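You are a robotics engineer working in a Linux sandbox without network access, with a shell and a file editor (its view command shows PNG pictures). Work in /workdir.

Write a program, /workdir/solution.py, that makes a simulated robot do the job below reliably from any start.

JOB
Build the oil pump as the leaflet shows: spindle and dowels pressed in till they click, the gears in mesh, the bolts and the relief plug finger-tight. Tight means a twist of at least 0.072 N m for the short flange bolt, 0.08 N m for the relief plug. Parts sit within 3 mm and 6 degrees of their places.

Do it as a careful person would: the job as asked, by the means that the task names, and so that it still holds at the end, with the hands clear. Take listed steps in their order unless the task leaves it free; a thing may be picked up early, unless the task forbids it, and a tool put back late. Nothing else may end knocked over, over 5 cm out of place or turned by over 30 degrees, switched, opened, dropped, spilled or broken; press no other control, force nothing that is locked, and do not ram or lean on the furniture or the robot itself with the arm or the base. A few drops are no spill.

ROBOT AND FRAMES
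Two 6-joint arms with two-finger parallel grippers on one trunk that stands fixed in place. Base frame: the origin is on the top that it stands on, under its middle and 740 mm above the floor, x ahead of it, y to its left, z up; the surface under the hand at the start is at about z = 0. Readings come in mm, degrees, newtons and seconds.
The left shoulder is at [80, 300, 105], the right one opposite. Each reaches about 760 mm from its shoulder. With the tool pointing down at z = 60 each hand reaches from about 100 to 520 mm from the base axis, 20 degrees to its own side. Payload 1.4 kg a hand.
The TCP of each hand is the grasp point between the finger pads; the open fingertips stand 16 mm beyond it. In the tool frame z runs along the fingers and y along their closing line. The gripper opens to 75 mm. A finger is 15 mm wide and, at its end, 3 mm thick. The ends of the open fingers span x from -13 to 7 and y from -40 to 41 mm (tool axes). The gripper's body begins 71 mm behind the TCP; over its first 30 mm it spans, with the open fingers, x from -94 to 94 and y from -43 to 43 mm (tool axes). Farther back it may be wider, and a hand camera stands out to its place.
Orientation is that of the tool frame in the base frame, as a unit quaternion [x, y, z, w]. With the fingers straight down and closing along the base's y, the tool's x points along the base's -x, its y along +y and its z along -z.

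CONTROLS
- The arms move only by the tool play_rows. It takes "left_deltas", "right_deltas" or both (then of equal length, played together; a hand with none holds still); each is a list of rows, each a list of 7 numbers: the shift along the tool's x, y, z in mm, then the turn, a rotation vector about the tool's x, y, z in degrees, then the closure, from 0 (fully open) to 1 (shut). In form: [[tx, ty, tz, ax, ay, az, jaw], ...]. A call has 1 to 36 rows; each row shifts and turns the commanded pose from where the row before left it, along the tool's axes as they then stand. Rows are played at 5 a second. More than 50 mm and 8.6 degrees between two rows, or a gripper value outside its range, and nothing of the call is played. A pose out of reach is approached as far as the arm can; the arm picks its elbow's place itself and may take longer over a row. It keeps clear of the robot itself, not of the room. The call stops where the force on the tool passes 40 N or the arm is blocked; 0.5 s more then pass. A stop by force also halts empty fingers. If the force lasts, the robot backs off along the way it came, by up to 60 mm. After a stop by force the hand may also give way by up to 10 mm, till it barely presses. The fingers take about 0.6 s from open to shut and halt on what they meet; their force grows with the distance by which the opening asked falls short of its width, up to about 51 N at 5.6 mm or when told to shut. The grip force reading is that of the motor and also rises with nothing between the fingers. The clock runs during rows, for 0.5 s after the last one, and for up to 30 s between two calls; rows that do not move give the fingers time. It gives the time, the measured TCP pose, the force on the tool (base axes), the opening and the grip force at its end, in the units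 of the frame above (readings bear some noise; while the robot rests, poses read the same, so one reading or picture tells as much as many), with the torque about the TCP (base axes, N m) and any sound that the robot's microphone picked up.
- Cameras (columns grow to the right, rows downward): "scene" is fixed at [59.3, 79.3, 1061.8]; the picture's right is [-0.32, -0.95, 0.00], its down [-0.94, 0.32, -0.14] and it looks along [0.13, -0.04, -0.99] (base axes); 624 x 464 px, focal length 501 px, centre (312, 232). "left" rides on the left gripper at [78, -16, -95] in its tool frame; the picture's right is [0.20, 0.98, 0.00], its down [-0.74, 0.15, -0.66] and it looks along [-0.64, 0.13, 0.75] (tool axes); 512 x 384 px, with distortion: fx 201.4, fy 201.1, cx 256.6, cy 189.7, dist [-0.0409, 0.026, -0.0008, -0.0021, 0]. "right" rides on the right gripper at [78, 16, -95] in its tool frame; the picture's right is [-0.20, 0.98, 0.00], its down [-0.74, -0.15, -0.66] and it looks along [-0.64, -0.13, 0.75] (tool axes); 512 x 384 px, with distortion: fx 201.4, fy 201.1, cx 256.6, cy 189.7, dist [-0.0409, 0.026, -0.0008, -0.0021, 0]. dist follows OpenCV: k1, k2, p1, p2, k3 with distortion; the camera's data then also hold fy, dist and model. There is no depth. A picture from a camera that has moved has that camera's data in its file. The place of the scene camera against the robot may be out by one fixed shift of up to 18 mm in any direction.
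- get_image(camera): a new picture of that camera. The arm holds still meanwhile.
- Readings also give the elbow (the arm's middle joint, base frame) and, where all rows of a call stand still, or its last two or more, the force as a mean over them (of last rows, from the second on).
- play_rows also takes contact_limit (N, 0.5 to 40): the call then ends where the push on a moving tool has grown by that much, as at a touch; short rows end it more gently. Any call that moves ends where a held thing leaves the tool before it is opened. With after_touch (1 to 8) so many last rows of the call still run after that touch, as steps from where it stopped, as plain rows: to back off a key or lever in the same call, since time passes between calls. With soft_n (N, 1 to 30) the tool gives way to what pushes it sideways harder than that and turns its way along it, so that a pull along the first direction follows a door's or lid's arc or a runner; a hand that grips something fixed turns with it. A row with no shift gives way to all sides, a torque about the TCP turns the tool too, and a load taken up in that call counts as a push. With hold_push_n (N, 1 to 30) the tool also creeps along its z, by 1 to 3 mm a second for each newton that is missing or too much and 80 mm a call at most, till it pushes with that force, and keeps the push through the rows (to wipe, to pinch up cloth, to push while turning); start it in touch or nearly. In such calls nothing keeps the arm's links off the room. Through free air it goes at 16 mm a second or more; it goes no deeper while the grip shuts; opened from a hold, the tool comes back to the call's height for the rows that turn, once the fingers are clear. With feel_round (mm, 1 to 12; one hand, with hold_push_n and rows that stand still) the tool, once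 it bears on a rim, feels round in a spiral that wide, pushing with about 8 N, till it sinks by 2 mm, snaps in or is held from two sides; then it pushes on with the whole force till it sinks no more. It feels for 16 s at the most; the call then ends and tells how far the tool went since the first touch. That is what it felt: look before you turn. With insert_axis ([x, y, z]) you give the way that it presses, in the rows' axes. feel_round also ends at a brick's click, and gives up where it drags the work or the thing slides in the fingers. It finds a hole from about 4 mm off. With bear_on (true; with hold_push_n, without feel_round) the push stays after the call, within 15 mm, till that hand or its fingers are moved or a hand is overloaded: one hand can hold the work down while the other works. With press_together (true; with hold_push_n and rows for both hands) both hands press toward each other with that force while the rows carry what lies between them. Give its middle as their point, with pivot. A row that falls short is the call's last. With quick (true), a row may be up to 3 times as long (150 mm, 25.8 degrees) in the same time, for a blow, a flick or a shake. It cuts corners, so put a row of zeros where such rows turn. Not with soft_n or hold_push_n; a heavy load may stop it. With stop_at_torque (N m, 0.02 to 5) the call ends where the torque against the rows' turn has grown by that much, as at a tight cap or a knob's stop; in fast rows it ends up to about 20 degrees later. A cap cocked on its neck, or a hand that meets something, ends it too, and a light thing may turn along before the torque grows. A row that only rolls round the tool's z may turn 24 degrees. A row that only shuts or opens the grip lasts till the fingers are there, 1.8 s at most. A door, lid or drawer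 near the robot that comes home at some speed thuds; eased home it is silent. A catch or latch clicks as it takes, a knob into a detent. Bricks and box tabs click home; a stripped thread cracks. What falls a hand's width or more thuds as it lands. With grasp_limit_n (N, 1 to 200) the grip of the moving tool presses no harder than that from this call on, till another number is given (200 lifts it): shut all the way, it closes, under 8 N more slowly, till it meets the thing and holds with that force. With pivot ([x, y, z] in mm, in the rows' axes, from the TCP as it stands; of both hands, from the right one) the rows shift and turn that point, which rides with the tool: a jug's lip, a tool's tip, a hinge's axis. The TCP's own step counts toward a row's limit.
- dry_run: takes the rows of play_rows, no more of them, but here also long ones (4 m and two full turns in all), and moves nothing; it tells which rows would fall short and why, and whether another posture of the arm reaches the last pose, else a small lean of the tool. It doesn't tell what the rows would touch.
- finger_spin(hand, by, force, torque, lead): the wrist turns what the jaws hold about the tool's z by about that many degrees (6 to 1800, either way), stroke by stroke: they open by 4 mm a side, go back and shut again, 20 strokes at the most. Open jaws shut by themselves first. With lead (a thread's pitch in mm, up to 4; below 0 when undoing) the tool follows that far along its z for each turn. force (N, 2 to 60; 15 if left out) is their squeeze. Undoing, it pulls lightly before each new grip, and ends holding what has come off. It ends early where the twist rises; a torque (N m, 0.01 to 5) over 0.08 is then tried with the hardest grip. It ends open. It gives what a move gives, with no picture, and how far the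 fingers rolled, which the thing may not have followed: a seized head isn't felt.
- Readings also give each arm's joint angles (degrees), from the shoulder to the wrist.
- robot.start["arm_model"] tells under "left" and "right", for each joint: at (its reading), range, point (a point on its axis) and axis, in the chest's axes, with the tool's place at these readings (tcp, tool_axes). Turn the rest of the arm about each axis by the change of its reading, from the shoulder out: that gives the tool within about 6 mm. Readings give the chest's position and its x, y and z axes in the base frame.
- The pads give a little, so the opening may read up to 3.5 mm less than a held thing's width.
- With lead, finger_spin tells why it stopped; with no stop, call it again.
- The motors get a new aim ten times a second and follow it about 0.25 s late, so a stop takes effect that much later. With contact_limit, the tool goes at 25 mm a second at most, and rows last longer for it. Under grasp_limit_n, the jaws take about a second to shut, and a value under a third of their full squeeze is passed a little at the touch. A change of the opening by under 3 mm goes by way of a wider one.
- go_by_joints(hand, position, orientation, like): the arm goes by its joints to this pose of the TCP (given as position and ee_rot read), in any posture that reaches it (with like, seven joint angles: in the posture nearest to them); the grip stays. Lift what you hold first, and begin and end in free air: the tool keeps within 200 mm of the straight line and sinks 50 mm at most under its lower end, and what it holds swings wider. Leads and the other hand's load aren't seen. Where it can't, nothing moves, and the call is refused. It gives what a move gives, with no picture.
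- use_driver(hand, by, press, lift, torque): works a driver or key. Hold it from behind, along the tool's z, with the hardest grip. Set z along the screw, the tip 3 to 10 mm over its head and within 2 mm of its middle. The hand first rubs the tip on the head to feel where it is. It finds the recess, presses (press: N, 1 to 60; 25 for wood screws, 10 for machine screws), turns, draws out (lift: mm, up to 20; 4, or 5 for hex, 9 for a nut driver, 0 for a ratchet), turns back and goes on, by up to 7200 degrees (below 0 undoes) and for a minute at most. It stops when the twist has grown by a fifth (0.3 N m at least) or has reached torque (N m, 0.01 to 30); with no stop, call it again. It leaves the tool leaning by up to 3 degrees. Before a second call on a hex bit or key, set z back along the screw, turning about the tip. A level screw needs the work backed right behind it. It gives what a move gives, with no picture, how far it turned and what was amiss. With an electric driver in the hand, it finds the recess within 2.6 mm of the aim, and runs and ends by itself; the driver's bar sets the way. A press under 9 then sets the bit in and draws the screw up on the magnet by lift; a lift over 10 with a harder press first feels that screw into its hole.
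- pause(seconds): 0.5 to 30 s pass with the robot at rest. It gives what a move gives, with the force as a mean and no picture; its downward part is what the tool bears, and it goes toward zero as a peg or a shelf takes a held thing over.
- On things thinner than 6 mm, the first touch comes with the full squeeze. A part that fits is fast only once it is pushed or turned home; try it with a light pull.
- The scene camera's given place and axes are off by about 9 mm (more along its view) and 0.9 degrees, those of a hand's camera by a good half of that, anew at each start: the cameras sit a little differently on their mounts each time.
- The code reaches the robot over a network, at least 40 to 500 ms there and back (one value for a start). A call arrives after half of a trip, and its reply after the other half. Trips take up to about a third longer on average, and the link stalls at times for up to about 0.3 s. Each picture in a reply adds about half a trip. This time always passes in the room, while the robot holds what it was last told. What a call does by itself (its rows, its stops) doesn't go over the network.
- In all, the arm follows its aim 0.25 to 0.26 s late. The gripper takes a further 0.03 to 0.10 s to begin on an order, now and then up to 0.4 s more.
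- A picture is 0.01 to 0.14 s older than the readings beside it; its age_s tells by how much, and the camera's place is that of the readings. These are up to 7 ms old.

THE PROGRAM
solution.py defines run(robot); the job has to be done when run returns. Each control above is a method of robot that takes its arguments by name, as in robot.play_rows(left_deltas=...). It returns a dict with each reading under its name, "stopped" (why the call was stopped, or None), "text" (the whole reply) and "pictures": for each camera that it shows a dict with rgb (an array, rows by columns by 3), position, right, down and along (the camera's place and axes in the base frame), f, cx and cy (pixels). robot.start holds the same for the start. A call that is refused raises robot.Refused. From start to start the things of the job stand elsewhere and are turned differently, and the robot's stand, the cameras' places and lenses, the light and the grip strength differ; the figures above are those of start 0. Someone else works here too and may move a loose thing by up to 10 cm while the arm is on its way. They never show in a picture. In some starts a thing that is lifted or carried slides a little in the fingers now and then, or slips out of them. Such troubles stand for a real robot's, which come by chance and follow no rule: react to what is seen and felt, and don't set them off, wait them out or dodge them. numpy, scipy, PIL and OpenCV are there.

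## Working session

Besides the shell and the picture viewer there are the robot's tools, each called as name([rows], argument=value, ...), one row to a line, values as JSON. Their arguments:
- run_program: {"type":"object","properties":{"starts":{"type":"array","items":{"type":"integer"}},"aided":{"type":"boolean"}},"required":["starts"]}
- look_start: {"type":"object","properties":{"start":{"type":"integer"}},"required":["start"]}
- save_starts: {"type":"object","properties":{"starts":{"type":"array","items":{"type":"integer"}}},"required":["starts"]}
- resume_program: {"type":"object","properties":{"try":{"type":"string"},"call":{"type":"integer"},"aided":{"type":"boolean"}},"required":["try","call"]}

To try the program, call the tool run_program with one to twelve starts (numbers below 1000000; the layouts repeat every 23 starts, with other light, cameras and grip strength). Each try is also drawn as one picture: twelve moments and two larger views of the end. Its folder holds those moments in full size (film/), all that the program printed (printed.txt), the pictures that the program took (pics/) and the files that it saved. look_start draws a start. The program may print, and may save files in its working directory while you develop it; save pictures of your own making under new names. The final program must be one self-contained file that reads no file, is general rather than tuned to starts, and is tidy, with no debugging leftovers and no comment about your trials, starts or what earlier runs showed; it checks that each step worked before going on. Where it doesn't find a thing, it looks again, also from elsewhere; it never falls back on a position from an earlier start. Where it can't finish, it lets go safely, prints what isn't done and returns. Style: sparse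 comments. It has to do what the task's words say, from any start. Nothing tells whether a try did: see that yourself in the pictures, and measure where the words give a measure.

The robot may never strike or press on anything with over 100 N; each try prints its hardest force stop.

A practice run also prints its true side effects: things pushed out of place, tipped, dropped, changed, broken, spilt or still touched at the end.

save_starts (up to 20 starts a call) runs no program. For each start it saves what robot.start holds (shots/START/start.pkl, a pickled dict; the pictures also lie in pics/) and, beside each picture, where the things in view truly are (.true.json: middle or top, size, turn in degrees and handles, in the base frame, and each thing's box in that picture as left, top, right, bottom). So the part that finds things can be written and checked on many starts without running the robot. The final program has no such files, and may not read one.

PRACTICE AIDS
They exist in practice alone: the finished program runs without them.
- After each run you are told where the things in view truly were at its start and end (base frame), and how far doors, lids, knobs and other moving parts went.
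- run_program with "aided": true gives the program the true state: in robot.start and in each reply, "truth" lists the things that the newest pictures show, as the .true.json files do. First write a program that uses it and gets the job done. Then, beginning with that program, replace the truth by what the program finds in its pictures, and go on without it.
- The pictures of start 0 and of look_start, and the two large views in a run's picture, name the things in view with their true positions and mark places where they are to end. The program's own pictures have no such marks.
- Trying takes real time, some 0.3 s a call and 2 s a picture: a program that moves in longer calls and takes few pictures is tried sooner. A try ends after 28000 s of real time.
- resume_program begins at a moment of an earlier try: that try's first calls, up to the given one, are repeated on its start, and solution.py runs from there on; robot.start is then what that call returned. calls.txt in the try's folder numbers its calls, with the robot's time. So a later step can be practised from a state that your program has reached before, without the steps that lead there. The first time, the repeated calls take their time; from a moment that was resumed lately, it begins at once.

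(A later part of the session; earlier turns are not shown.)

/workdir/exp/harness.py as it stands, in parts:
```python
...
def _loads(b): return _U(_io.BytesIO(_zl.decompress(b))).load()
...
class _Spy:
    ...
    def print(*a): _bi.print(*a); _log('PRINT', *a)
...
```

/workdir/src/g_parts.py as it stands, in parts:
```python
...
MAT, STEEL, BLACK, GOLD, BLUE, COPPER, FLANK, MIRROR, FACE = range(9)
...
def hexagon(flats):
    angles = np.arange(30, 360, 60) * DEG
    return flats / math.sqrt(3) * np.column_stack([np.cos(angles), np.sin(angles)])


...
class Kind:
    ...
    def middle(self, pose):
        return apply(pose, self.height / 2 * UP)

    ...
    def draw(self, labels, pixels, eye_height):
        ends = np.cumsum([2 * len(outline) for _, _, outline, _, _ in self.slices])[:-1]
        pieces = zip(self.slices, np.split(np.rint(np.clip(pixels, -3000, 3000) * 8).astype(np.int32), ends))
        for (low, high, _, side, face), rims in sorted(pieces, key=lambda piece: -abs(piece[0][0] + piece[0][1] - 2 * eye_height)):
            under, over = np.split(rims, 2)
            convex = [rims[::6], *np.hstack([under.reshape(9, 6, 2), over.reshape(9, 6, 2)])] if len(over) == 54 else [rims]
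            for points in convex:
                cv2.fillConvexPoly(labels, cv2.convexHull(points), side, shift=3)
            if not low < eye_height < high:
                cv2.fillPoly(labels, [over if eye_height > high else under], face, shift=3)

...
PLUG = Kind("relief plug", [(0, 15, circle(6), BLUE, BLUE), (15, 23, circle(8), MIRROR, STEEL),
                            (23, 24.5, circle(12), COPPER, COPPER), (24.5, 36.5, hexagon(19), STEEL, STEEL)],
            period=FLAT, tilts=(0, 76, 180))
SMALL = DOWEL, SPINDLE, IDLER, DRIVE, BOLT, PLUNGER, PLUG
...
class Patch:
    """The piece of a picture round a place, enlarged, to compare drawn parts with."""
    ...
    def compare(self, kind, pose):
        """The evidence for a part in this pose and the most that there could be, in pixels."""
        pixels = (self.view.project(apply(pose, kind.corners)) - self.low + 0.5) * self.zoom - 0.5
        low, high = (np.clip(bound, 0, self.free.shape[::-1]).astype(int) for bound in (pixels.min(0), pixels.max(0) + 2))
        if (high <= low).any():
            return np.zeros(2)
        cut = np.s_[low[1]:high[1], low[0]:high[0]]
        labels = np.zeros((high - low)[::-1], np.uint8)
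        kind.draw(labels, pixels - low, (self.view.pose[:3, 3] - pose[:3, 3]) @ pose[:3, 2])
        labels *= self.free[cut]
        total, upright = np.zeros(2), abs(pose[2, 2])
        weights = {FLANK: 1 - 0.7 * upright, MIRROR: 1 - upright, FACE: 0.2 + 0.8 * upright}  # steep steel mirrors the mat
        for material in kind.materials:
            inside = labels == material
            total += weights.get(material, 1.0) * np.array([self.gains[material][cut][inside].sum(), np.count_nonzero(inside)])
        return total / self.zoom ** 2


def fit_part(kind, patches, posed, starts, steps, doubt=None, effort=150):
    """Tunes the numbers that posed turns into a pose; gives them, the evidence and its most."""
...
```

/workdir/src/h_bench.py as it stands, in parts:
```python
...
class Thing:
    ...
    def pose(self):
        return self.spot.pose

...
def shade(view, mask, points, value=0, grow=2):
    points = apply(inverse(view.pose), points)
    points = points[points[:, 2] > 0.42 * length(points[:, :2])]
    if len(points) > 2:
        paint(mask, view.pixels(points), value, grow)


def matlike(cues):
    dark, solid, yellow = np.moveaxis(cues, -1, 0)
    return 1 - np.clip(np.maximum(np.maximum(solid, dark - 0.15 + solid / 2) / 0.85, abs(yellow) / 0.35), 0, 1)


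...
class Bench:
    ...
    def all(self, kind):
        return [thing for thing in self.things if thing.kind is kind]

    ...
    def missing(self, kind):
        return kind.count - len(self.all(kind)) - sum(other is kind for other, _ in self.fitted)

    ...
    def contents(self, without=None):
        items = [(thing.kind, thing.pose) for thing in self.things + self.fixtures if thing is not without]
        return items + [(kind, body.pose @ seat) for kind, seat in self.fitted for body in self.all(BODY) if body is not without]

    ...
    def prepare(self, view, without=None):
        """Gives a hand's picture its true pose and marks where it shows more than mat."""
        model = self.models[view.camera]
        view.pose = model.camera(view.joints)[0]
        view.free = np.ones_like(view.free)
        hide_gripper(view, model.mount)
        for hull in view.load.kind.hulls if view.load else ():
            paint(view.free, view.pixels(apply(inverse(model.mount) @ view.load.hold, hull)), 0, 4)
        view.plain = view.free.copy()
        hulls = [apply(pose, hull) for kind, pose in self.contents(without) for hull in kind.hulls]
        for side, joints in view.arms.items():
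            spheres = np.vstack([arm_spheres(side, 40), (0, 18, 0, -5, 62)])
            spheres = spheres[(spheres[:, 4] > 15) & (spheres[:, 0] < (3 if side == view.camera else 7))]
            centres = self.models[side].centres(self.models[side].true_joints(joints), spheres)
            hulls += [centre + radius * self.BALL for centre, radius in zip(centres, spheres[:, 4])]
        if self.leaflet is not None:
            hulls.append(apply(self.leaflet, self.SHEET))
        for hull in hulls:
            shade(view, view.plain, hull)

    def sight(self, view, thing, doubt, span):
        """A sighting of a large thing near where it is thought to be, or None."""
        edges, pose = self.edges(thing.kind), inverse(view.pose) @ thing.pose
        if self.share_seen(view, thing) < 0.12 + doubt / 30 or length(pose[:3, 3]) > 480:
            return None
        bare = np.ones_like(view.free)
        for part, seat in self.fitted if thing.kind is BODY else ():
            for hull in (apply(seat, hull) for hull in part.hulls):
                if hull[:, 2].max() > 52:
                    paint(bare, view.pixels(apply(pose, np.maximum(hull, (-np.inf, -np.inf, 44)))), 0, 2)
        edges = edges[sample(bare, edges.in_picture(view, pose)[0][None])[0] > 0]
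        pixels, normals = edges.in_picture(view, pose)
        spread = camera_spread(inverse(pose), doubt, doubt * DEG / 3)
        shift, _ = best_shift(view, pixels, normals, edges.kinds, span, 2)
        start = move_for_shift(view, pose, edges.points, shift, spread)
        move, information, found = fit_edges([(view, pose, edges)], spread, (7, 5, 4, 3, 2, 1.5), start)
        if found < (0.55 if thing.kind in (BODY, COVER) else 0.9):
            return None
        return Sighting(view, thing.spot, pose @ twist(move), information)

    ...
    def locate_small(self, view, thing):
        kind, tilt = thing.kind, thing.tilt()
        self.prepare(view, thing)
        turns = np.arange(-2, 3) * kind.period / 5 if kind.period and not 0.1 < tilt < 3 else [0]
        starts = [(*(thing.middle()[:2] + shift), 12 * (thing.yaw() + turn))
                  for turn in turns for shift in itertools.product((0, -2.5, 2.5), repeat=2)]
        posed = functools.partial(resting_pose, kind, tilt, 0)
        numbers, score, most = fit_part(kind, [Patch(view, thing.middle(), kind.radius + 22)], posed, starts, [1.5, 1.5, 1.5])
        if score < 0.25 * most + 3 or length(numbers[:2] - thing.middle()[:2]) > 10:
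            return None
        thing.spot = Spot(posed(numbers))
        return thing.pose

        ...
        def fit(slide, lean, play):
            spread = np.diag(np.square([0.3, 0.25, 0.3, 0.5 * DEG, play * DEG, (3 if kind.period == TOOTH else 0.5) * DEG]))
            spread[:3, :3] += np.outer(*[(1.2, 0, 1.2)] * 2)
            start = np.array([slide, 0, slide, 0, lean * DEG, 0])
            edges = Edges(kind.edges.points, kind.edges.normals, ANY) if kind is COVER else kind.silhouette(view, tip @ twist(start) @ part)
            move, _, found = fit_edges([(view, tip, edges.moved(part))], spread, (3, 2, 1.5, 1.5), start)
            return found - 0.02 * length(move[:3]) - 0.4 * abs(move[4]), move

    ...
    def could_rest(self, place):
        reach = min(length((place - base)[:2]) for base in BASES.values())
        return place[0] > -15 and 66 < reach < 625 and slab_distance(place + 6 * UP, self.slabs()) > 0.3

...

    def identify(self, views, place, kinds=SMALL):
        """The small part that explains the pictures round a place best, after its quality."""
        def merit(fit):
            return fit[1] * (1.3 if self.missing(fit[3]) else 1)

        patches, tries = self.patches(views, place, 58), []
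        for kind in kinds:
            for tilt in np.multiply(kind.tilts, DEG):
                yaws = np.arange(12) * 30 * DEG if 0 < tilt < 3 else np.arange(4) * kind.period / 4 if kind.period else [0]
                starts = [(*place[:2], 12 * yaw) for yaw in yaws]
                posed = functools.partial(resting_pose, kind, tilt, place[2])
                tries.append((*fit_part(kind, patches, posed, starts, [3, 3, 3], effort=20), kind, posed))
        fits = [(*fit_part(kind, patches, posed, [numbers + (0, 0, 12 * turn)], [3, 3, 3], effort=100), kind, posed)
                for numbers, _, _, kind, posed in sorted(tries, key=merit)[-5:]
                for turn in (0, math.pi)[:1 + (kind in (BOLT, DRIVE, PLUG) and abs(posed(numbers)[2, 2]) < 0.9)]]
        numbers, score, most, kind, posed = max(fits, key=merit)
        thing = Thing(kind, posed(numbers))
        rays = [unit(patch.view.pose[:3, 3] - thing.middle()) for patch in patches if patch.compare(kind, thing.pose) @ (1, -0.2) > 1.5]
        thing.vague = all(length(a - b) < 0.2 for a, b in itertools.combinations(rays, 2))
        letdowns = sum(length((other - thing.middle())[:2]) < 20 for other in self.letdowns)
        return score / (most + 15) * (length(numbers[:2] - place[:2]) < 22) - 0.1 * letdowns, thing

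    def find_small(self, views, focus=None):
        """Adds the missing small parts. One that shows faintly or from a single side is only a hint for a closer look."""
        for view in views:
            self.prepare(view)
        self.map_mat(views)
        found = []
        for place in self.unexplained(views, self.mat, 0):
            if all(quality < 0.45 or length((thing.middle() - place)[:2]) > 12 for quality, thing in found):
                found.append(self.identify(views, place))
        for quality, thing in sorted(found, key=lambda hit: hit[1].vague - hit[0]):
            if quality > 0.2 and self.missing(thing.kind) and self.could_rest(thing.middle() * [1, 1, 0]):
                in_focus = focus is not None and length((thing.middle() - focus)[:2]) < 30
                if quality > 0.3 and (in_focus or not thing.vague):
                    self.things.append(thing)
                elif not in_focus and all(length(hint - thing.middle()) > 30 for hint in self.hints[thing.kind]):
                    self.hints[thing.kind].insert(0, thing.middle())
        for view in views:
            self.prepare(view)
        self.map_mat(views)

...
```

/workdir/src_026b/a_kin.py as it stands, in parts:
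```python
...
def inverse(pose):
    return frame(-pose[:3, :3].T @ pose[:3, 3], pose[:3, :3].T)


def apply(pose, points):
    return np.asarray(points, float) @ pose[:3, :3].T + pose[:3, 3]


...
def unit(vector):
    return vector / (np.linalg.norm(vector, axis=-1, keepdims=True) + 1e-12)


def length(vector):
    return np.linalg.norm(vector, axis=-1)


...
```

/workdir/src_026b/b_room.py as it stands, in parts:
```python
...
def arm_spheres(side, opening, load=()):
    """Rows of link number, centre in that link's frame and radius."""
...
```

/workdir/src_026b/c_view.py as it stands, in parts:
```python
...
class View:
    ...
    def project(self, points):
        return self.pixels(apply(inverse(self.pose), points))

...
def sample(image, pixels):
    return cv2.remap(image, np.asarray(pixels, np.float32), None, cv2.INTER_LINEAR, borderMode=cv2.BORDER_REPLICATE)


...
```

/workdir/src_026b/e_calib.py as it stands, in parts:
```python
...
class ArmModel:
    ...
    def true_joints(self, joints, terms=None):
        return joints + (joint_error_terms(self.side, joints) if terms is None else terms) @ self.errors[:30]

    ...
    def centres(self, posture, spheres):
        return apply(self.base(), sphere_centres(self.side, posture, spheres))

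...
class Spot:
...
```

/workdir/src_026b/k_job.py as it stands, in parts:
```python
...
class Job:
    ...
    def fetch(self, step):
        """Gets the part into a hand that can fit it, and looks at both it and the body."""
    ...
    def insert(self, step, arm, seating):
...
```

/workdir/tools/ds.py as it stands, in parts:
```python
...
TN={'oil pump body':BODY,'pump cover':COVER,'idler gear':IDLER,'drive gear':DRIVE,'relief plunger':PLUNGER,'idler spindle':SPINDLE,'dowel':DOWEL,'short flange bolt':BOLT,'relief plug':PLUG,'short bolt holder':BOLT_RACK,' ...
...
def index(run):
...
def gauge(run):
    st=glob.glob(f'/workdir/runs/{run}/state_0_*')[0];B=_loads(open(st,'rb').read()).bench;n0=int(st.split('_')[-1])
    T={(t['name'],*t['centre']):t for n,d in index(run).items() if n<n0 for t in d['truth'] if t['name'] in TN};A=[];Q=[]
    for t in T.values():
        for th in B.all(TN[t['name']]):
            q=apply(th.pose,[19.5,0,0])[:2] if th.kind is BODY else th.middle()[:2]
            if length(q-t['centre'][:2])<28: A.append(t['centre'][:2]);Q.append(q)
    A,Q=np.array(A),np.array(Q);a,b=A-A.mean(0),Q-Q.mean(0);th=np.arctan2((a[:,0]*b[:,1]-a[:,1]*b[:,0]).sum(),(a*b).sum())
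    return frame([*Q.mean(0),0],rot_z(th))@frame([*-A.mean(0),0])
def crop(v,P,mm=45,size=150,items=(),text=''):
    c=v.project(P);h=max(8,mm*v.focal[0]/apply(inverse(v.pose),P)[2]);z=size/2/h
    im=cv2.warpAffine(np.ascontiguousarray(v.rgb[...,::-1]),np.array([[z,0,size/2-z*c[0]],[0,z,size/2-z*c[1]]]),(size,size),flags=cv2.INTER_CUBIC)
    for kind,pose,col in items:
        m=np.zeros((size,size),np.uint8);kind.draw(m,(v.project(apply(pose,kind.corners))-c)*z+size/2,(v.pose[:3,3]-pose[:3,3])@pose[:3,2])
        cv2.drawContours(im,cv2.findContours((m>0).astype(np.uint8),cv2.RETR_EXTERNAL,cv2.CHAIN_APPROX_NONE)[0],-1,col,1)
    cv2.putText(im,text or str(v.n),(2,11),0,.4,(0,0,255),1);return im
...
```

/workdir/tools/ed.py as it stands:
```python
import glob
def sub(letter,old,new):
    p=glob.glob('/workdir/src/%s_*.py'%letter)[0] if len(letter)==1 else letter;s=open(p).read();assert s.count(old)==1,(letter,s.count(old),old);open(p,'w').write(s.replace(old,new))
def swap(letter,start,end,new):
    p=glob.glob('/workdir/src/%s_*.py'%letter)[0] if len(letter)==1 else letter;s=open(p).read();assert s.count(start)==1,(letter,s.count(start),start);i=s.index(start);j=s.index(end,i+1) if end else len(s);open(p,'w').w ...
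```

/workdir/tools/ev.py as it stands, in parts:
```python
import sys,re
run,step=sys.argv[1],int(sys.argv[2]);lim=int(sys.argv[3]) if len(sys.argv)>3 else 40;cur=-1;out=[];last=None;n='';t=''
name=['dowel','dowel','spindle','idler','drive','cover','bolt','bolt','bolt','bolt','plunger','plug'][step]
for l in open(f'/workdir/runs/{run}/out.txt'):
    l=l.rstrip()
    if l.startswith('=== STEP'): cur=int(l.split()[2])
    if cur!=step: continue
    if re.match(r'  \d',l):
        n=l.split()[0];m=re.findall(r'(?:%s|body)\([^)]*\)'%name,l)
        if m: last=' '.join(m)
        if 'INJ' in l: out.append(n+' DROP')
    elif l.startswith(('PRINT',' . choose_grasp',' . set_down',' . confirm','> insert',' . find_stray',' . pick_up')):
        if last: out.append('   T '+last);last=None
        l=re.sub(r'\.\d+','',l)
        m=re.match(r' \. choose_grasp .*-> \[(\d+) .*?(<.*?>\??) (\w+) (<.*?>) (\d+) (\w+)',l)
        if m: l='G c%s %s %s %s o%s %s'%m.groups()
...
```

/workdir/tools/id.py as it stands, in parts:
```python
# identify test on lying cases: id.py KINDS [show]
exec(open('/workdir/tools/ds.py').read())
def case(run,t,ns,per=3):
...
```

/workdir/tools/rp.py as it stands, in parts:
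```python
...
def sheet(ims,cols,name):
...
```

View /workdir/v/a.png

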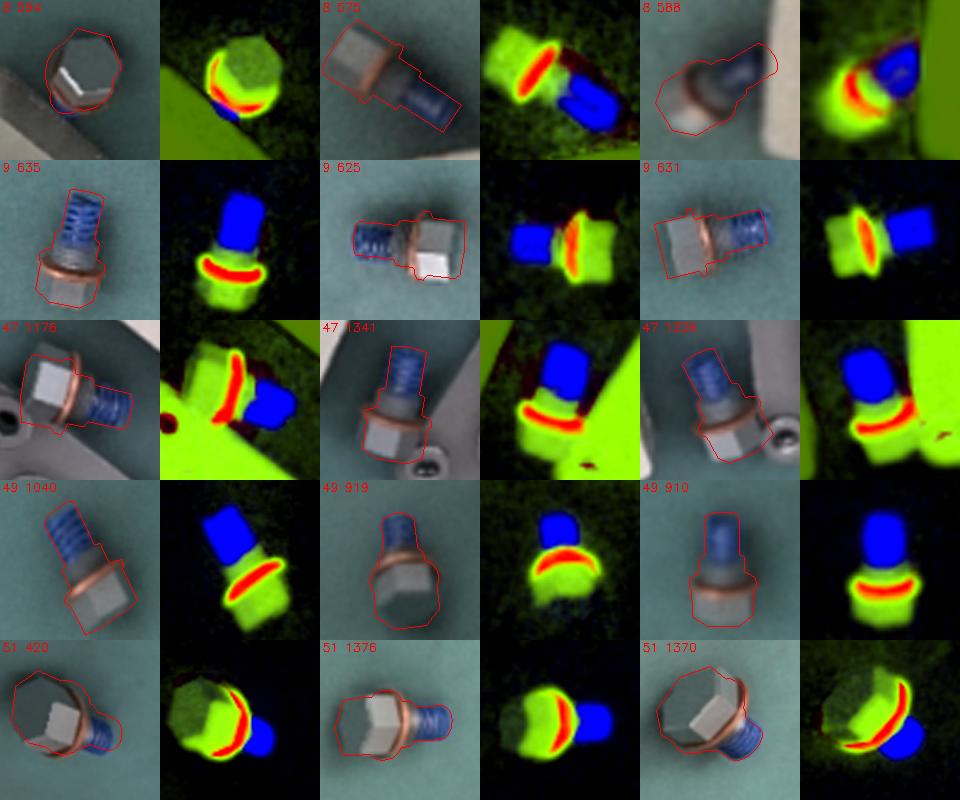

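```bash
cd /workdir/tools; export OMP_NUM_THREADS=1; cat > /tmp/e.py <<'EOF'
import sys;sys.path.insert(0,'/workdir/tools')
from ed import *
sub('g',"(24.5, 36.5, hexagon(19), STEEL, STEEL)","(24.5, 36.5, hexagon(19), STEEL, FACE)")
sub('h',"return fit[1] * (1.3 if self.missing(fit[3]) else 1)","return fit[1] * (1.3 if self.missing(fit[3]) else 1) - 1e6 * (length(fit[0][:2] - place[:2]) > 22)")
EOF
python /tmp/e.py; (python id.py PLUG,DRIVE > /tmp/o1 &  python id.py BOLT,DOWEL,PLUNGER bad; wait; cat /tmp/o1)
```

```text
Traceback (most recent call last):
  File "/workdir/tools/id.py", line 22, in <module>
    q,th=B.identify(vs,P*[1,1,0]+[3,-3,0])
         ~~~~~~~~~~^^^^^^^^^^^^^^^^^^^^^^^
  File "<string>", line 1406, in identify
  File "<string>", line 1038, in fit_part
  File "<string>", line 1036, in cost
  File "<string>", line 1033, in totals
  File "<string>", line 1033, in <genexpr>
  File "<string>", line 1020, in compare
  File "<string>", line 924, in draw
cv2.error: OpenCV(4.12.0) /io/opencv/modules/imgproc/src/convhull.cpp:143: error: (-215:Assertion failed) total >= 0 && (depth == CV_32F || depth == CV_32S) in function 'convexHull'

Traceback (most recent call last):
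  File "/workdir/tools/id.py", line 22, in <module>
    q,th=B.identify(vs,P*[1,1,0]+[3,-3,0])
         ~~~~~~~~~~^^^^^^^^^^^^^^^^^^^^^^^
  File "<string>", line 1406, in identify
  File "<string>", line 1038, in fit_part
  File "<string>", line 1036, in cost
  File "<string>", line 1033, in totals
  File "<string>", line 1033, in <genexpr>
  File "<string>", line 1020, in compare
  File "<string>", line 924, in draw
cv2.error: OpenCV(4.12.0) /io/opencv/modules/imgproc/src/convhull.cpp:143: error: (-215:Assertion failed) total >= 0 && (depth == CV_32F || depth == CV_32S) in function 'convexHull'
```

View /workdir/v/a.png

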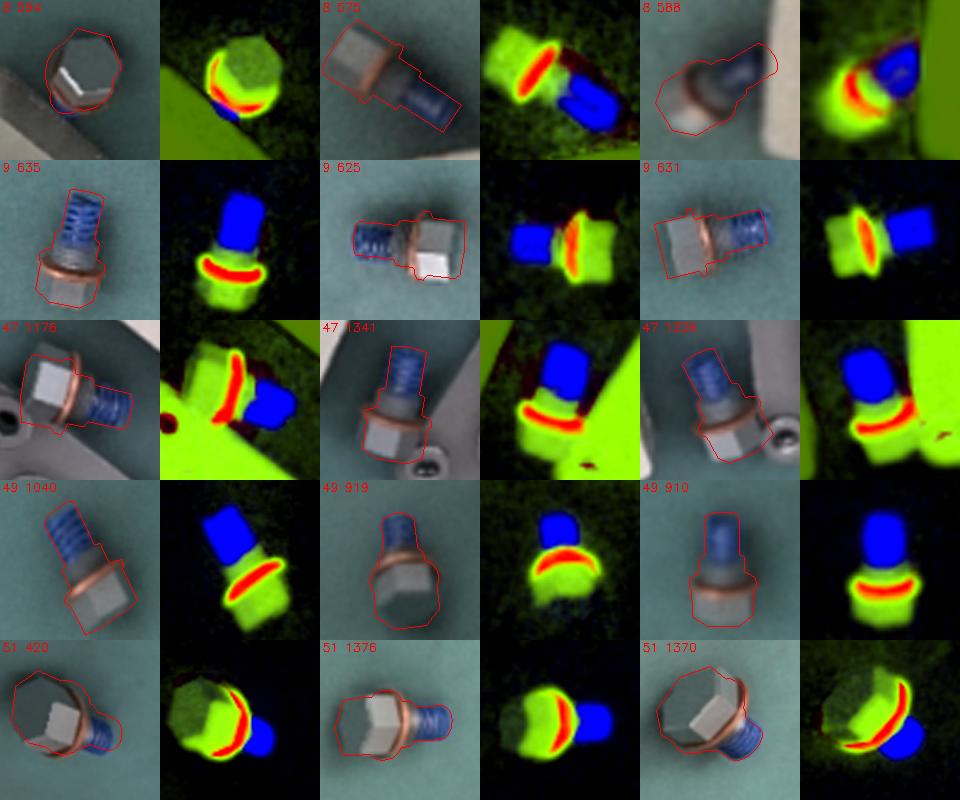

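```bash
cd /workdir/tools; export OMP_NUM_THREADS=1; sed -i 's/convex = \[rims\[::6\], /convex = [rims[::6].copy(), /' ../src/g_parts.py; (python id.py PLUG,DRIVE > /tmp/o1 &  python id.py BOLT,DOWEL,PLUNGER bad; wait; cat /tmp/o1) | cut -c3- | sed 's/_start/ /; s/ z \[[^]]*\]//'
```

```text
4 10 BOLT tilt 80 3 -> bolt q0.64 tilt 80 err 1.7  loc 1.0
6 48 BOLT tilt 80 3 -> bolt q0.91 tilt 80 err 4.1  loc 5.9
6 48 BOLT tilt 80 3 -> bolt q0.75 tilt 80 err 1.2  loc 1.0
6 48 BOLT tilt 80 3 -> bolt q0.64 tilt 80 err 2.6  loc 3.2
6 49 BOLT tilt 80 3 -> bolt q0.71 tilt 80 err 4.0  loc 3.3
6 51 BOLT tilt 148 3 -> bolt q0.81 tilt 80 err 8.2  loc 8.5
6 51 BOLT tilt 80 3 -> bolt q0.67 tilt 80 err 3.6  loc 3.5
6 51 BOLT tilt 180 3 -> bolt q0.61 tilt 180 err 2.5  loc 2.5
6 51 BOLT tilt 180 3 -> bolt q0.69 tilt 180 err 4.5  loc 4.7
6 51 BOLT tilt 180 1 -> bolt q0.64 tilt 180 err 1.2 vague loc 1.1
6 51 BOLT tilt 80 3 -> bolt q0.71 tilt 80 err 1.6  loc 1.6
6 59 BOLT tilt 80 3 -> bolt q0.67 tilt 80 err 0.7  loc 0.6
6 59 BOLT tilt 180 3 -> bolt q0.75 tilt 180 err 0.9  loc 1.7
6 59 BOLT tilt 80 3 -> drive gear q0.59 tilt 90 err 16.2  loc None
6 59 BOLT tilt 80 3 -> bolt q0.86 tilt 80 err 1.6  loc 2.1
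6 60 BOLT tilt 80 3 -> bolt q0.64 tilt 80 err 2.4  loc 2.0
6 61 BOLT tilt 80 3 -> bolt q0.63 tilt 80 err 2.9  loc 3.6
6 63 BOLT tilt 80 3 -> bolt q0.73 tilt 80 err 2.1  loc 2.3
6 65 BOLT tilt 80 3 -> bolt q0.63 tilt 80 err 1.7  loc 1.9
6 65 BOLT tilt 80 3 -> bolt q0.59 tilt 80 err 2.7  loc 4.0
6 66 BOLT tilt 80 3 -> bolt q0.68 tilt 80 err 3.6  loc 3.8
6 47 DOWEL tilt 90 3 -> dowel q0.59 tilt 90 err 2.8  loc 3.9
6 49 DOWEL tilt 90 3 -> dowel q0.76 tilt 90 err 1.8  loc 2.6
6 49 DOWEL tilt 90 3 -> dowel q0.46 tilt 0 err 4.8  loc 6.0
6 51 DOWEL tilt 180 3 -> dowel q0.64 tilt 0 err 1.9  loc 1.0
6 51 DOWEL tilt 180 1 -> dowel q0.63 tilt 0 err 1.3 vague loc 1.4
6 51 DOWEL tilt 90 3 -> dowel q0.73 tilt 90 err 1.5  loc 0.9
6 59 DOWEL tilt 90 3 -> dowel q0.62 tilt 90 err 0.9  loc 4.1
6 59 DOWEL tilt 180 3 -> dowel q0.54 tilt 0 err 1.5  loc 2.7
6 63 DOWEL tilt 90 3 -> dowel q0.74 tilt 90 err 2.0  loc 2.2
6 63 DOWEL tilt 90 3 -> dowel q0.75 tilt 90 err 2.0  loc 2.3
6 63 DOWEL tilt 180 3 -> dowel q0.65 tilt 0 err 3.3  loc 3.7
6 68 DOWEL tilt 83 3 -> dowel q0.89 tilt 90 err 4.9  loc 5.1
6 68 DOWEL tilt 90 3 -> dowel q0.90 tilt 90 err 4.5  loc 12.8
6 51 PLUNGER tilt 90 3 -> plunger q0.65 tilt 90 err 2.4  loc 2.6
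6 51 PLUNGER tilt 90 3 -> plunger q0.51 tilt 0 err 2.3  loc 2.4
6 51 PLUNGER tilt 90 3 -> plunger q0.65 tilt 90 err 0.9  loc 1.2
6 58 PLUNGER tilt 90 3 -> plunger q0.72 tilt 90 err 2.1  loc 2.6
6 58 PLUNGER tilt 90 2 -> plunger q0.51 tilt 0 err 2.2  loc 2.5
6 58 PLUNGER tilt 180 3 -> dowel q0.55 tilt 90 err 21.6 vague loc 21.3
4 8 PLUG tilt 76 3 -> relief plug q0.41 tilt 76 err 1.2  loc 1.3
4 9 PLUG tilt 76 3 -> relief plug q0.37 tilt 76 err 3.4  loc 4.8
6 47 PLUG tilt 76 3 -> drive gear q0.75 tilt 90 err 20.2  loc 19.0
6 49 PLUG tilt 76 3 -> relief plug q0.46 tilt 76 err 3.0  loc 3.4
6 51 PLUG tilt 76 3 -> relief plug q0.33 tilt 76 err 2.3  loc 5.2
4 7 DRIVE tilt 90 3 -> drive gear q0.65 tilt 90 err 1.9  loc 5.3
6 47 DRIVE tilt 90 3 -> drive gear q0.72 tilt 90 err 2.2  loc 1.6
6 47 DRIVE tilt 90 3 -> drive gear q0.69 tilt 90 err 1.5  loc 1.4
6 47 DRIVE tilt 90 3 -> drive gear q0.72 tilt 90 err 1.9  loc 1.8
6 47 DRIVE tilt 90 3 -> drive gear q0.76 tilt 90 err 1.6  loc 2.1
6 59 DRIVE tilt 116 3 -> drive gear q0.52 tilt 90 err 2.2  loc 5.9
6 59 DRIVE tilt 116 3 -> drive gear q0.59 tilt 90 err 2.0  loc 2.6
6 60 DRIVE tilt 90 3 -> drive gear q0.74 tilt 90 err 0.6  loc 2.0
6 61 DRIVE tilt 90 3 -> drive gear q0.68 tilt 90 err 1.6  loc 0.3
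6 66 DRIVE tilt 90 3 -> drive gear q0.70 tilt 90 err 2.0  loc 1.8
6 68 DRIVE tilt 90 3 -> drive gear q0.76 tilt 90 err 0.9  loc 1.3
```

```bash
cd /workdir/tools; export OMP_NUM_THREADS=1; cat > /tmp/e.py <<'EOF'
import sys;sys.path.insert(0,'/workdir/tools')
from ed import *
sub('g',"total, upright = np.zeros(2), abs(pose[2, 2])","total, upright = np.zeros(2), pose[2, 2] ** 4")
sub('h',"found.append(self.identify(views, place))","found.append(self.identify(views, place, [kind for kind in SMALL if self.missing(kind) or self.all(kind)]))")
sub('h',"def identify(self, views, place, kinds=SMALL):","def identify(self, views, place, kinds):")
sub('h',"""            return None
        thing.spot = Spot(posed(numbers))
""","""            return None
        ray = unit(thing.middle() - view.pose[:3, 3])
        unsure = max(0, 1 - (ray[2] / 0.8) ** 2) * np.outer(unit(ray[:2]), unit(ray[:2]))  # a low view tells little of the distance
        numbers[:2] -= unsure @ (numbers[:2] - thing.middle()[:2])
        thing.spot = Spot(posed(numbers))
""")
sub('/workdir/tools/id.py',"[3,-3,0])","[3,-3,0],[k for k in SMALL if B.missing(k) or B.all(k) or k is kind])")
EOF
python /tmp/e.py; (python id.py PLUG,DRIVE > /tmp/o1 &  python ev.py 026_start51 2 40; python ev.py 026_start61 1 14; wait; cat /tmp/o1| cut -c3- | sed 's/_start/ /; s/ z \[[^]]*\]//') 
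```

```text
## 026_start51 step 2: 415 G c160 <77 196 6 y-84 t90> right <81 155 17 y-84 t37> o32 hold | 420  it is no longer where it was | 425 G c27 <58 169 0 y22 t0>? left <56 171 30 y142 t0> o33 PINCH | 430 G c27 <58 169 0 y22 t0>? left <59 171 30 y37 t0> o33 PINCH | 434 G c27 <58 169 0 y22 t0>? left <56 171 30 y127 t0> o33 PINCH | 438 G c27 <58 169 0 y22 t0>? left <59 171 30 y52 t0> o34 PINCH | 442 G c27 <58 169 0 y22 t0>? left <57 171 30 y112 t0> o34 PINCH | 446 G c33 <58 169 0 y22 t0>? left <60 170 33 y22 t0> o33 PINCH | 450 G c33 <58 169 0 y22 t0>? left <56 170 33 y157 t0> o33 PINCH | 454 G c33 <58 169 0 y22 t0>? right <56 170 33 y157 t0> o33 PINCH | 460 G c34 <58 169 0 y22 t0>? left <56 169 30 y22 t15> o33 PINCH | 460 G c34 <58 169 0 y22 t0>? left <59 168 30 y142 t15> o33 PINCH | 464 G c34 <58 169 0 y22 t0>? left <56 168 30 y37 t15> o33 PINCH | 464 G c34 <58 169 0 y22 t0>? left <58 167 30 y97 t15> o33 PINCH | 468 G c34 <58 169 0 y22 t0>? left <59 168 30 y127 t15> o33 PINCH | 472 G c34 <58 169 0 y22 t0>? left <60 168 30 y157 t15> o33 PINCH | 476 G c34 <58 169 0 y22 t0>? right <60 168 30 y157 t15> o33 PINCH | 480 G c34 <58 169 0 y22 t0>? left <59 167 30 y112 t15> o34 PINCH | 484 G c42 <58 169 0 y22 t0>? left <52 167 28 y22 t30> o33 PINCH | 484 G c42 <58 169 0 y22 t0>? right <65 163 26 y-37 t30> o33 PINCH | 488 G c42 <58 169 0 y22 t0>? left <63 166 28 y142 t30> o33 PINCH | 492 G c42 <58 169 0 y22 t0>? right <64 162 26 y-52 t30> o33 PINCH | 496 G c42 <58 169 0 y22 t0>? left <61 164 28 y127 t30> o33 PINCH | 500 G c42 <58 169 0 y22 t0>? left <63 167 28 y157 t30> o33 PINCH | 504 G c42 <58 169 0 y22 t0>? right <63 167 28 y157 t30> o33 PINCH | 513  the fingers missed it | 519 G c42 <54 173 0 y10 t0>? right <58 164 26 y-64 t30> o33 PINCH | 525 G c42 <54 173 0 y10 t0>? left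 <57 167 28 y115 t30> o33 PINCH | 530 G c42 <54 173 0 y10 t0>? right <59 169 28 y145 t30> o33 PINCH | 534 G c44 <54 173 0 y10 t0>? left <53 175 21 y115 t0> o33 PINCH | 538 G c45 <54 173 0 y10 t0>? left <53 175 39 y130 t0> o33 PINCH | 542 G c45 <54 173 0 y10 t0>? left <53 175 39 y115 t0> o33 PINCH | 546 G c45 <54 173 0 y10 t0>? left <55 175 39 y55 t0> o33 PINCH | 550 G c52 <54 173 0 y10 t0>? left <55 171 21 y130 t15> o33 PINCH | 554 G c52 <54 173 0 y10 t0>? left <55 171 21 y115 t15> o33 PINCH | 558 G c52 <54 173 0 y10 t0>? left <52 172 21 y40 t15> o34 PINCH | 558 G c52 <54 173 0 y10 t0>? left <54 171 21 y100 t15> o34 PINCH | 562 G c52 <54 173 0 y10 t0>? left <55 171 39 y130 t15> o33 PINCH | 566 G c52 <54 173 0 y10 t0>? left <55 171 39 y115 t15> o33 PINCH | 570 G c52 <54 173 0 y10 t0>? left <52 172 39 y25 t15> o33 PINCH
## 026_start61 step 1: 102 stray | 132 stray | 156 stray | 156  the dowel isn't to be seen | 183 stray | 213 stray | 237 stray | 237  the dowel isn't to be seen | 264 stray | 294 stray | 317 stray | 317  the dowel isn't to be seen | 317 GAVE UP dowel
4 8 PLUG tilt 76 3 -> relief plug q0.42 tilt 76 err 1.1  loc 0.6
4 9 PLUG tilt 76 3 -> relief plug q0.37 tilt 76 err 3.6  loc 4.7
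6 47 PLUG tilt 76 3 -> drive gear q0.75 tilt 90 err 20.2  loc 19.0
6 49 PLUG tilt 76 3 -> relief plug q0.47 tilt 76 err 3.1  loc 3.1
6 51 PLUG tilt 76 3 -> relief plug q0.39 tilt 76 err 2.2  loc 4.5
4 7 DRIVE tilt 90 3 -> drive gear q0.65 tilt 90 err 1.9  loc 2.4
6 47 DRIVE tilt 90 3 -> drive gear q0.72 tilt 90 err 2.2  loc 1.6
6 47 DRIVE tilt 90 3 -> drive gear q0.69 tilt 90 err 1.5  loc 1.4
6 47 DRIVE tilt 90 3 -> drive gear q0.72 tilt 90 err 1.9  loc 1.8
6 47 DRIVE tilt 90 3 -> drive gear q0.76 tilt 90 err 1.6  loc 2.1
6 59 DRIVE tilt 116 3 -> drive gear q0.65 tilt 116 err 0.7  loc 0.5
6 59 DRIVE tilt 116 3 -> drive gear q0.72 tilt 116 err 1.8  loc 1.5
6 60 DRIVE tilt 90 3 -> drive gear q0.74 tilt 90 err 0.6  loc 2.0
6 61 DRIVE tilt 90 3 -> drive gear q0.68 tilt 90 err 1.6  loc 0.7
6 66 DRIVE tilt 90 3 -> drive gear q0.70 tilt 90 err 2.0  loc 1.8
6 68 DRIVE tilt 90 3 -> drive gear q0.76 tilt 90 err 0.9  loc 1.3
```

```bash
cd /workdir/tools; export OMP_NUM_THREADS=1; cat > nb.py <<'EOF'
# views of a true place: nb.py run name lo hi
exec(open('/workdir/tools/id.py').read())
ims=[]
for arg in sys.argv[1:]:
    run,name,lo,hi,x,y=arg.split(',');kind=globals()[name]
    t=min((t for d in index(run).values() for t in d['truth'] if TN.get(t['name']) is kind),key=lambda t:length(np.subtract(t['centre'][:2],(float(x),float(y)))))
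    P=apply(gauge(run),t['centre']);print(run,t['centre'],P);k=0
    for n,d in index(run).items():
        c=apply(inverse(d['pose']),P)
        if int(lo)<=n<=int(hi) and c[2]>0 and abs(c[0]/c[2])<1.3 and abs(c[1]/c[2])<1 and k<16:
            J,v,a=fetch(run,n);k+=1
            if n<60:
                B=_loads(open(glob.glob(f'/workdir/runs/{run}/state_0_*')[0],'rb').read()).bench;B.prepare(v)
            else: B=J.bench
            w=copy.copy(v);w.rgb=v.rgb.copy();w.rgb[cv2.morphologyEx(v.plain,cv2.MORPH_GRADIENT,np.ones((2,2)))>0]=(255,255,0)
            ims.append(crop(w,P,55,160,[(th.kind,th.pose,(0,0,255)) for th in B.all(kind)],text='%d %s %.0f'%(n,d['side'][0],length(c))))
sheet(ims,8,'a')
EOF
python nb.py 026_start51,SPINDLE,0,430,72,176 026_start61,DOWEL,0,160,138,296
```

```text
026_start51 [72.0, 176.0, 6.0] [ 80.84 175.94   6.  ]
026_start61 [138.0, 296.0, 12.0] [122.52 298.45  12.  ]
```

View /workdir/v/a.png

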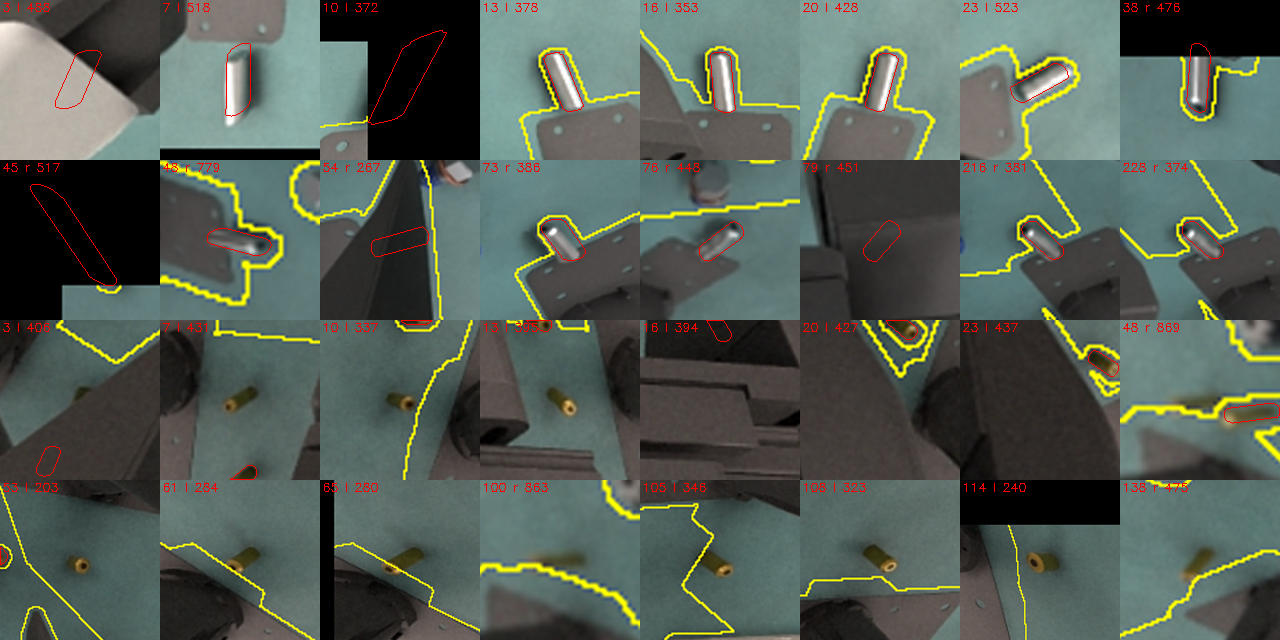

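```bash
cd /workdir/tools; export OMP_NUM_THREADS=1; cat > /tmp/e.py <<'EOF'
import sys;sys.path.insert(0,'/workdir/tools')
from ed import *
swap('h',"""        hulls = [apply(pose, hull) for kind, pose in self.contents(without) for hull in kind.hulls]
        for side""","    def sight(self","""        hulls = [apply(pose, hull) for kind, pose in self.contents(without) for hull in kind.hulls]
        for hull in hulls + ([] if self.leaflet is None else [apply(self.leaflet, self.SHEET)]):
            shade(view, view.plain, hull)
        self.hide_arms(view)

    def hide_arms(self, view):
        \"\"\"Near the arms, all that hangs together with them in the picture counts as arm.\"\"\"
        near, core = np.zeros((2, *view.free.shape), np.uint8)
        for side, joints in view.arms.items():
            spheres = np.vstack([arm_spheres(side, 40), (0, 18, 0, -5, 62)])
            spheres = spheres[(spheres[:, 4] > 15) & (spheres[:, 0] < (3 if side == view.camera else 7))]
            for centre, radius in zip(self.models[side].centres(self.models[side].true_joints(joints), spheres), spheres[:, 4]):
                shade(view, near, centre + radius * self.BALL, 1)
                shade(view, core, centre + 0.5 * min(radius, 45) * self.BALL, 1, 0)
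        _, labels = cv2.connectedComponents(view.plain * (matlike(view.cues) < 0.6) * (abs(view.cues[..., 2]) < 0.25))
        arms = np.isin(labels, labels[(core > 0) & (labels > 0)]) | (np.bincount(labels.ravel()) > 2500)[labels] & (labels > 0)
        view.plain[near * cv2.dilate(arms.astype(np.uint8), np.ones((7, 7))) > 0] = 0

""")
sub('h',"return place[0] > -15 and 66 < reach < 625 and","return place[0] > -15 and reach < 625 and")
sub('h',"""        numbers, score, most = fit_part(kind, [Patch(view, thing.middle(), kind.radius + 22)], posed, starts, [1.5, 1.5, 1.5])
        if score < 0.25 * most + 3 or length(numbers[:2] - thing.middle()[:2]) > 10:
            return None
""","""        patch = Patch(view, thing.middle(), kind.radius + 22)
        numbers, score, most = fit_part(kind, [patch], posed, starts, [1.5, 1.5, 1.5])
        if score < 0.25 * most + 3 or length(numbers[:2] - thing.middle()[:2]) > 10:
            hidden = sample(view.plain, view.project(apply(thing.pose, kind.corners))[None]).mean() < 0.5
            return thing.pose if hidden and patch.compare(kind, thing.pose)[0] > -3 else None
""")
EOF
python /tmp/e.py; python nb.py 026_start51,SPINDLE,400,430,72,176 026_start61,DOWEL,0,160,138,296; cat t4.py
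```

```text
026_start51 [72.0, 176.0, 6.0] [ 80.84 175.94   6.  ]
026_start61 [138.0, 296.0, 12.0] [122.52 298.45  12.  ]
from data import *
exec(source('h'))
K=kinds(globals())
for s in eval(sys.argv[1]):
    st,vs=raw_views(s,globals());t0=time.time();sv=vs[:16]
    if not os.path.exists(f'/tmp/B0_{s}.pkl'):
        B=Bench({k:ArmModel(k) for k in SIDES})
        for k in SIDES: B.models[k].mount=PREP[s]['mount'][k]
        sc=View('scene',st['pictures']['scene']);B.find_leaflet(sc);B.walls=find_walls(sc);B.take_in(sv)
        pickle.dump(B,open(f'/tmp/B0_{s}.pkl','wb'))
    B=pickle.load(open(f'/tmp/B0_{s}.pkl','rb'));B.mat=None;t1=time.time()
    for k,v in Bench(B.models).__dict__.items(): B.__dict__.setdefault(k,v)
    for t in B.things+B.fixtures: t.__dict__.setdefault('vague',False)
    for th in B.things+B.fixtures: th.kind=[k for k in LARGE+(POLE,PLATE) if k.name==th.kind.name][0]
    found=B.find_small(sv);t2=time.time();pickle.dump(B,open(f'/tmp/B1_{s}.pkl','wb'));n0=len(B.sightings);B.sight_small(sv);t3=time.time()
    pickle.dump(B,open(f'/tmp/B2_{s}.pkl','wb'))
    truth=list(st['truth'])
    for v in sv:
        for t in v.truth:
            if not any(u['name']==t['name'] and length(np.subtract(u['centre'],t['centre']))<4 for u in truth): truth.append(t)
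    Gg=gauge(globals(),B,truth);L=[t for t in truth if t['name']=='leaflet'][0];D=inverse(Gg@frame([*L['centre'][:2],0],rot_z(L['yaw']*DEG))@frame([0,-96.5,0]))@B.leaflet
    errs=[];miss=[]
    for t in truth:
        k=K.get(KIND.get(t['name']))
        if k:
            e=[(length(th.middle()-apply(Gg,t['centre'])),abs(th.tilt()/DEG-t['tilt'])) for th in B.all(k)]
            if e and min(e)[0]<6 and min(e)[1]<10: errs.append(min(e)[0])
            else: miss.append((t['name'],t['centre']))
    print(s,'n',n0,len(B.sightings),'leaf',D[:2,3].round(),'%.1f'%(heading(D)/DEG),'fix',np.ravel([(inverse(Gg)@f.pose)[:2,3] for f in B.fixtures]).round().astype(int),'err %.1f %.1f'%(np.mean(errs),max(errs)),'extra',[(t.kind.name,t.middle().round()) for t in B.things if t.kind in SMALL and min(length(t.middle()-apply(Gg,u['centre'])) for u in truth)>8],'hints',{k.name:np.round(v).tolist() for k,v in B.hints.items() if v},'MISS' if miss else '',miss,'t %.0f %.0f %.0f'%(t1-t0,t2-t1,t3-t2),flush=True)
```

View /workdir/v/a.png

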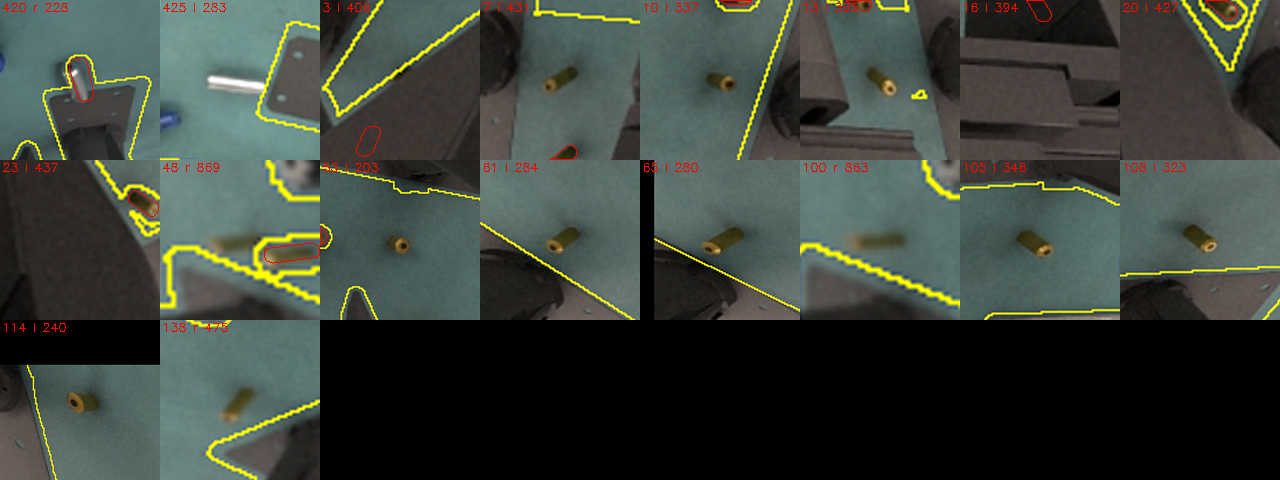

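```bash
cd /workdir/tools; export OMP_NUM_THREADS=1; (./par t4.py "range(23,46)" > /tmp/t4.out 2>&1 &) ; python ev.py 026_start51 9 24; python ev.py 026_start49 11 24;  python ev.py 026_start51 0 24; python ev.py 026_start59 1 20; python ev.py 026_start63 1 20
```

```text
## 026_start51 step 9: 1001 G c61 <247 79 4 y-174 t80> right <218 81 18 y-24 t15> o39 PINCH | 1004 G c73 <243 93 4 y-142 t80> right <221 84 18 y-22 t0> o48 PINCH | T bolt(215,85 z74..115 y54 t160) | 1010  . pick_up bolt -> right (5s) | T bolt(105,-70 z0..36 y-68 t180) | 1020  . set_down right bolt -> None (0s) | 1029 G c33 <115 -70 36 y-115 t0> left <113 -70 24 y-175 t0> o28 PINCH | 1035 G c33 <116 -70 36 y-107 t0> left <114 -70 24 y-167 t0> o28 PINCH | T bolt(105,-71 z71..107 y-68 t180) | 1041  . pick_up bolt -> left (11s) | T bolt(97,-79 z0..36 y-83 t180) | 1051  . set_down left bolt -> None (157s) | 1062 G c33 <107 -79 36 y104 t0> left <105 -79 24 y164 t0> o28 PINCH | 1068 G c33 <108 -79 36 y99 t0> left <106 -78 24 y159 t0> o28 PINCH | T bolt(98,-80 z74..110 y-82 t180) | 1074  . pick_up bolt -> left (11s) | T bolt(99,-80 z0..36 y-52 t180) | 1084  . set_down left bolt -> None (153s) | 1095 G c33 <109 -80 36 y-156 t0> right <111 -81 24 y-36 t0> o28 PINCH | 1098 G c33 <110 -80 36 y-131 t0> left <108 -80 24 y168 t0> o28 PINCH | T bolt(99,-81 z73..109 y-47 t179) | 1108  . pick_up bolt -> left (11s) | T bolt(98,-79 z0..36 y-32 t180) | 1118  . set_down left bolt -> None (153s)
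## 026_start49 step 11: G c52 <102 48 0 y17 t0> left <100 49 44 y152 t0> o46 hold | 886 G c47 <104 48 0 y16 t0> left <102 48 44 y166 t0> o46 hold | T plug(97,47 z72..109 y-164 t1) | 892  . pick_up relief plug -> left (0s) | 894 DROP | T plug(215,-103 z-10..31 y-147 t76) | 896 relief  it slipped from the fingers | 905 stray | 916 G c149 <210 -89 6 y-43 t76> right <232 -110 21 y136 t44> o46 hold | 919 relief  it is no longer where it was | 928 stray | 978 stray | 987 stray | 1020 stray | 1031 stray | 1052 stray | 1052 relief  the relief plug isn't to be seen | 1101 G c149 <207 -90 6 y-43 t76> right <229 -111 21 y136 t44> o46 hold | 1104 relief  it is no longer where it was | 1104 GAVE UP relief plug | 1106 The pump is built.
## 026_start51 step 0: G c8 <183 104 0 y10 t0> right <185 104 31 y-4 t0> o30 hold | 54 G c8 <185 104 0 y16 t0> right <187 104 31 y1 t0> o30 hold | T dowel(175,102 z73..96 y-99 t2) | 59  . pick_up dowel -> right (1s) | T dowel(184,-30 z75..98 y37 t2) | 62 insert | 65 DROP | T dowel(276,-90 z0..23 y-131 t180) | 67  it slipped from the fingers | 76 G c9 <285 -91 0 y12 t0> right <286 -93 31 y-62 t0> o30 hold | 79 G c8 <285 -90 0 y11 t0> right <286 -92 31 y-63 t0> o30 hold | T dowel(275,-91 z73..96 y-132 t180) | 85  . pick_up dowel -> right (1s) | T dowel(170,-7 z76..99 y58 t179) | 88 insert | T dowel(238,-32 z23..46 y78 t178) | 162  it doesn't click home | T dowel(163,-33 z76..99 y78 t179) | 166 insert | T dowel(237,-31 z23..46 y68 t178) | 212  there is nothing under it | T dowel(100,-82 z0..23 y172 t180) | 225  . set_down right dowel -> None (0s) | 225 G c8 <109 -80 0 y-44 t0> right <108 -82 31 y-119 t0> o30 hold
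## 026_start59 step 1: 76 G c8 <443 166 0 y14 t0> left <442 164 31 y-135 t0> o30 hold | 79 G c8 <443 167 0 y19 t0> left <442 166 31 y-130 t0> o30 hold | T dowel(448,170 z74..97 y82 t1) | 85  . pick_up dowel -> left (0s) | 87 DROP | T dowel(455,163 z-2..12 y48 t90) | 89  it slipped from the fingers | 98 G c147 <458 152 5 y138 t90> left <437 170 16 y138 t44> o30 hold | 101 G c144 <461 151 5 y137 t90> left <441 170 16 y137 t44> o30 hold | T dowel(412,206 z73..86 y47 t90) | 106  . pick_up dowel -> left (1s) | T dowel(216,163 z0..23 y116 t180) | 116  . set_down left dowel -> None (1s) | 116 G c9 <210 160 0 y-134 t0> left <208 159 31 y-134 t0> o30 hold | 119 G c8 <209 161 0 y-124 t0> left <207 160 31 y-139 t0> o30 hold | T dowel(213,165 z74..97 y116 t180) | 124  . pick_up dowel -> left (1s) | T dowel(151,84 z75..98 y-9 t179) | 127 insert | T dowel(115,51 z23..46 y-9 t178)
## 026_start63 step 1: 110 G c35 <238 -83 5 y78 t90> left <240 -70 18 y93 t0> o26 PINCH | 113 G c35 <238 -83 5 y78 t90> left <241 -69 18 y93 t0> o26 PINCH | T dowel(239,-71 z75..89 y-177 t89) | 119  . pick_up dowel -> left (0s) | 123 DROP | T dowel(107,-70 z-2..12 y-177 t90) | 125  it slipped from the fingers | 137 G c303 <108 -81 5 y93 t90> left <107 -62 17 y93 t0> o30 hold | 143 G c300 <109 -81 5 y92 t90> left <108 -62 17 y92 t0> o30 hold | T dowel(107,-71 z71..85 y-178 t90) | 148  . pick_up dowel -> left (3s) | T dowel(108,-81 z-1..13 y165 t90) | 159  . set_down left dowel -> None (0s) | 159 G c147 <107 -92 5 y75 t90> left <114 -66 16 y75 t44> o30 hold | 162 G c146 <106 -93 5 y74 t90> left <114 -67 16 y74 t44> o30 hold | T dowel(125,-23 z72..86 y163 t90) | 167  . pick_up dowel -> left (1s) | T dowel(112,39 z0..23 y-62 t180) | 176  . set_down left dowel -> None (1s) | 176 G c12 <111 38 0 y-119 t0> left <109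 39 31 y150 t0> o30 hold
```

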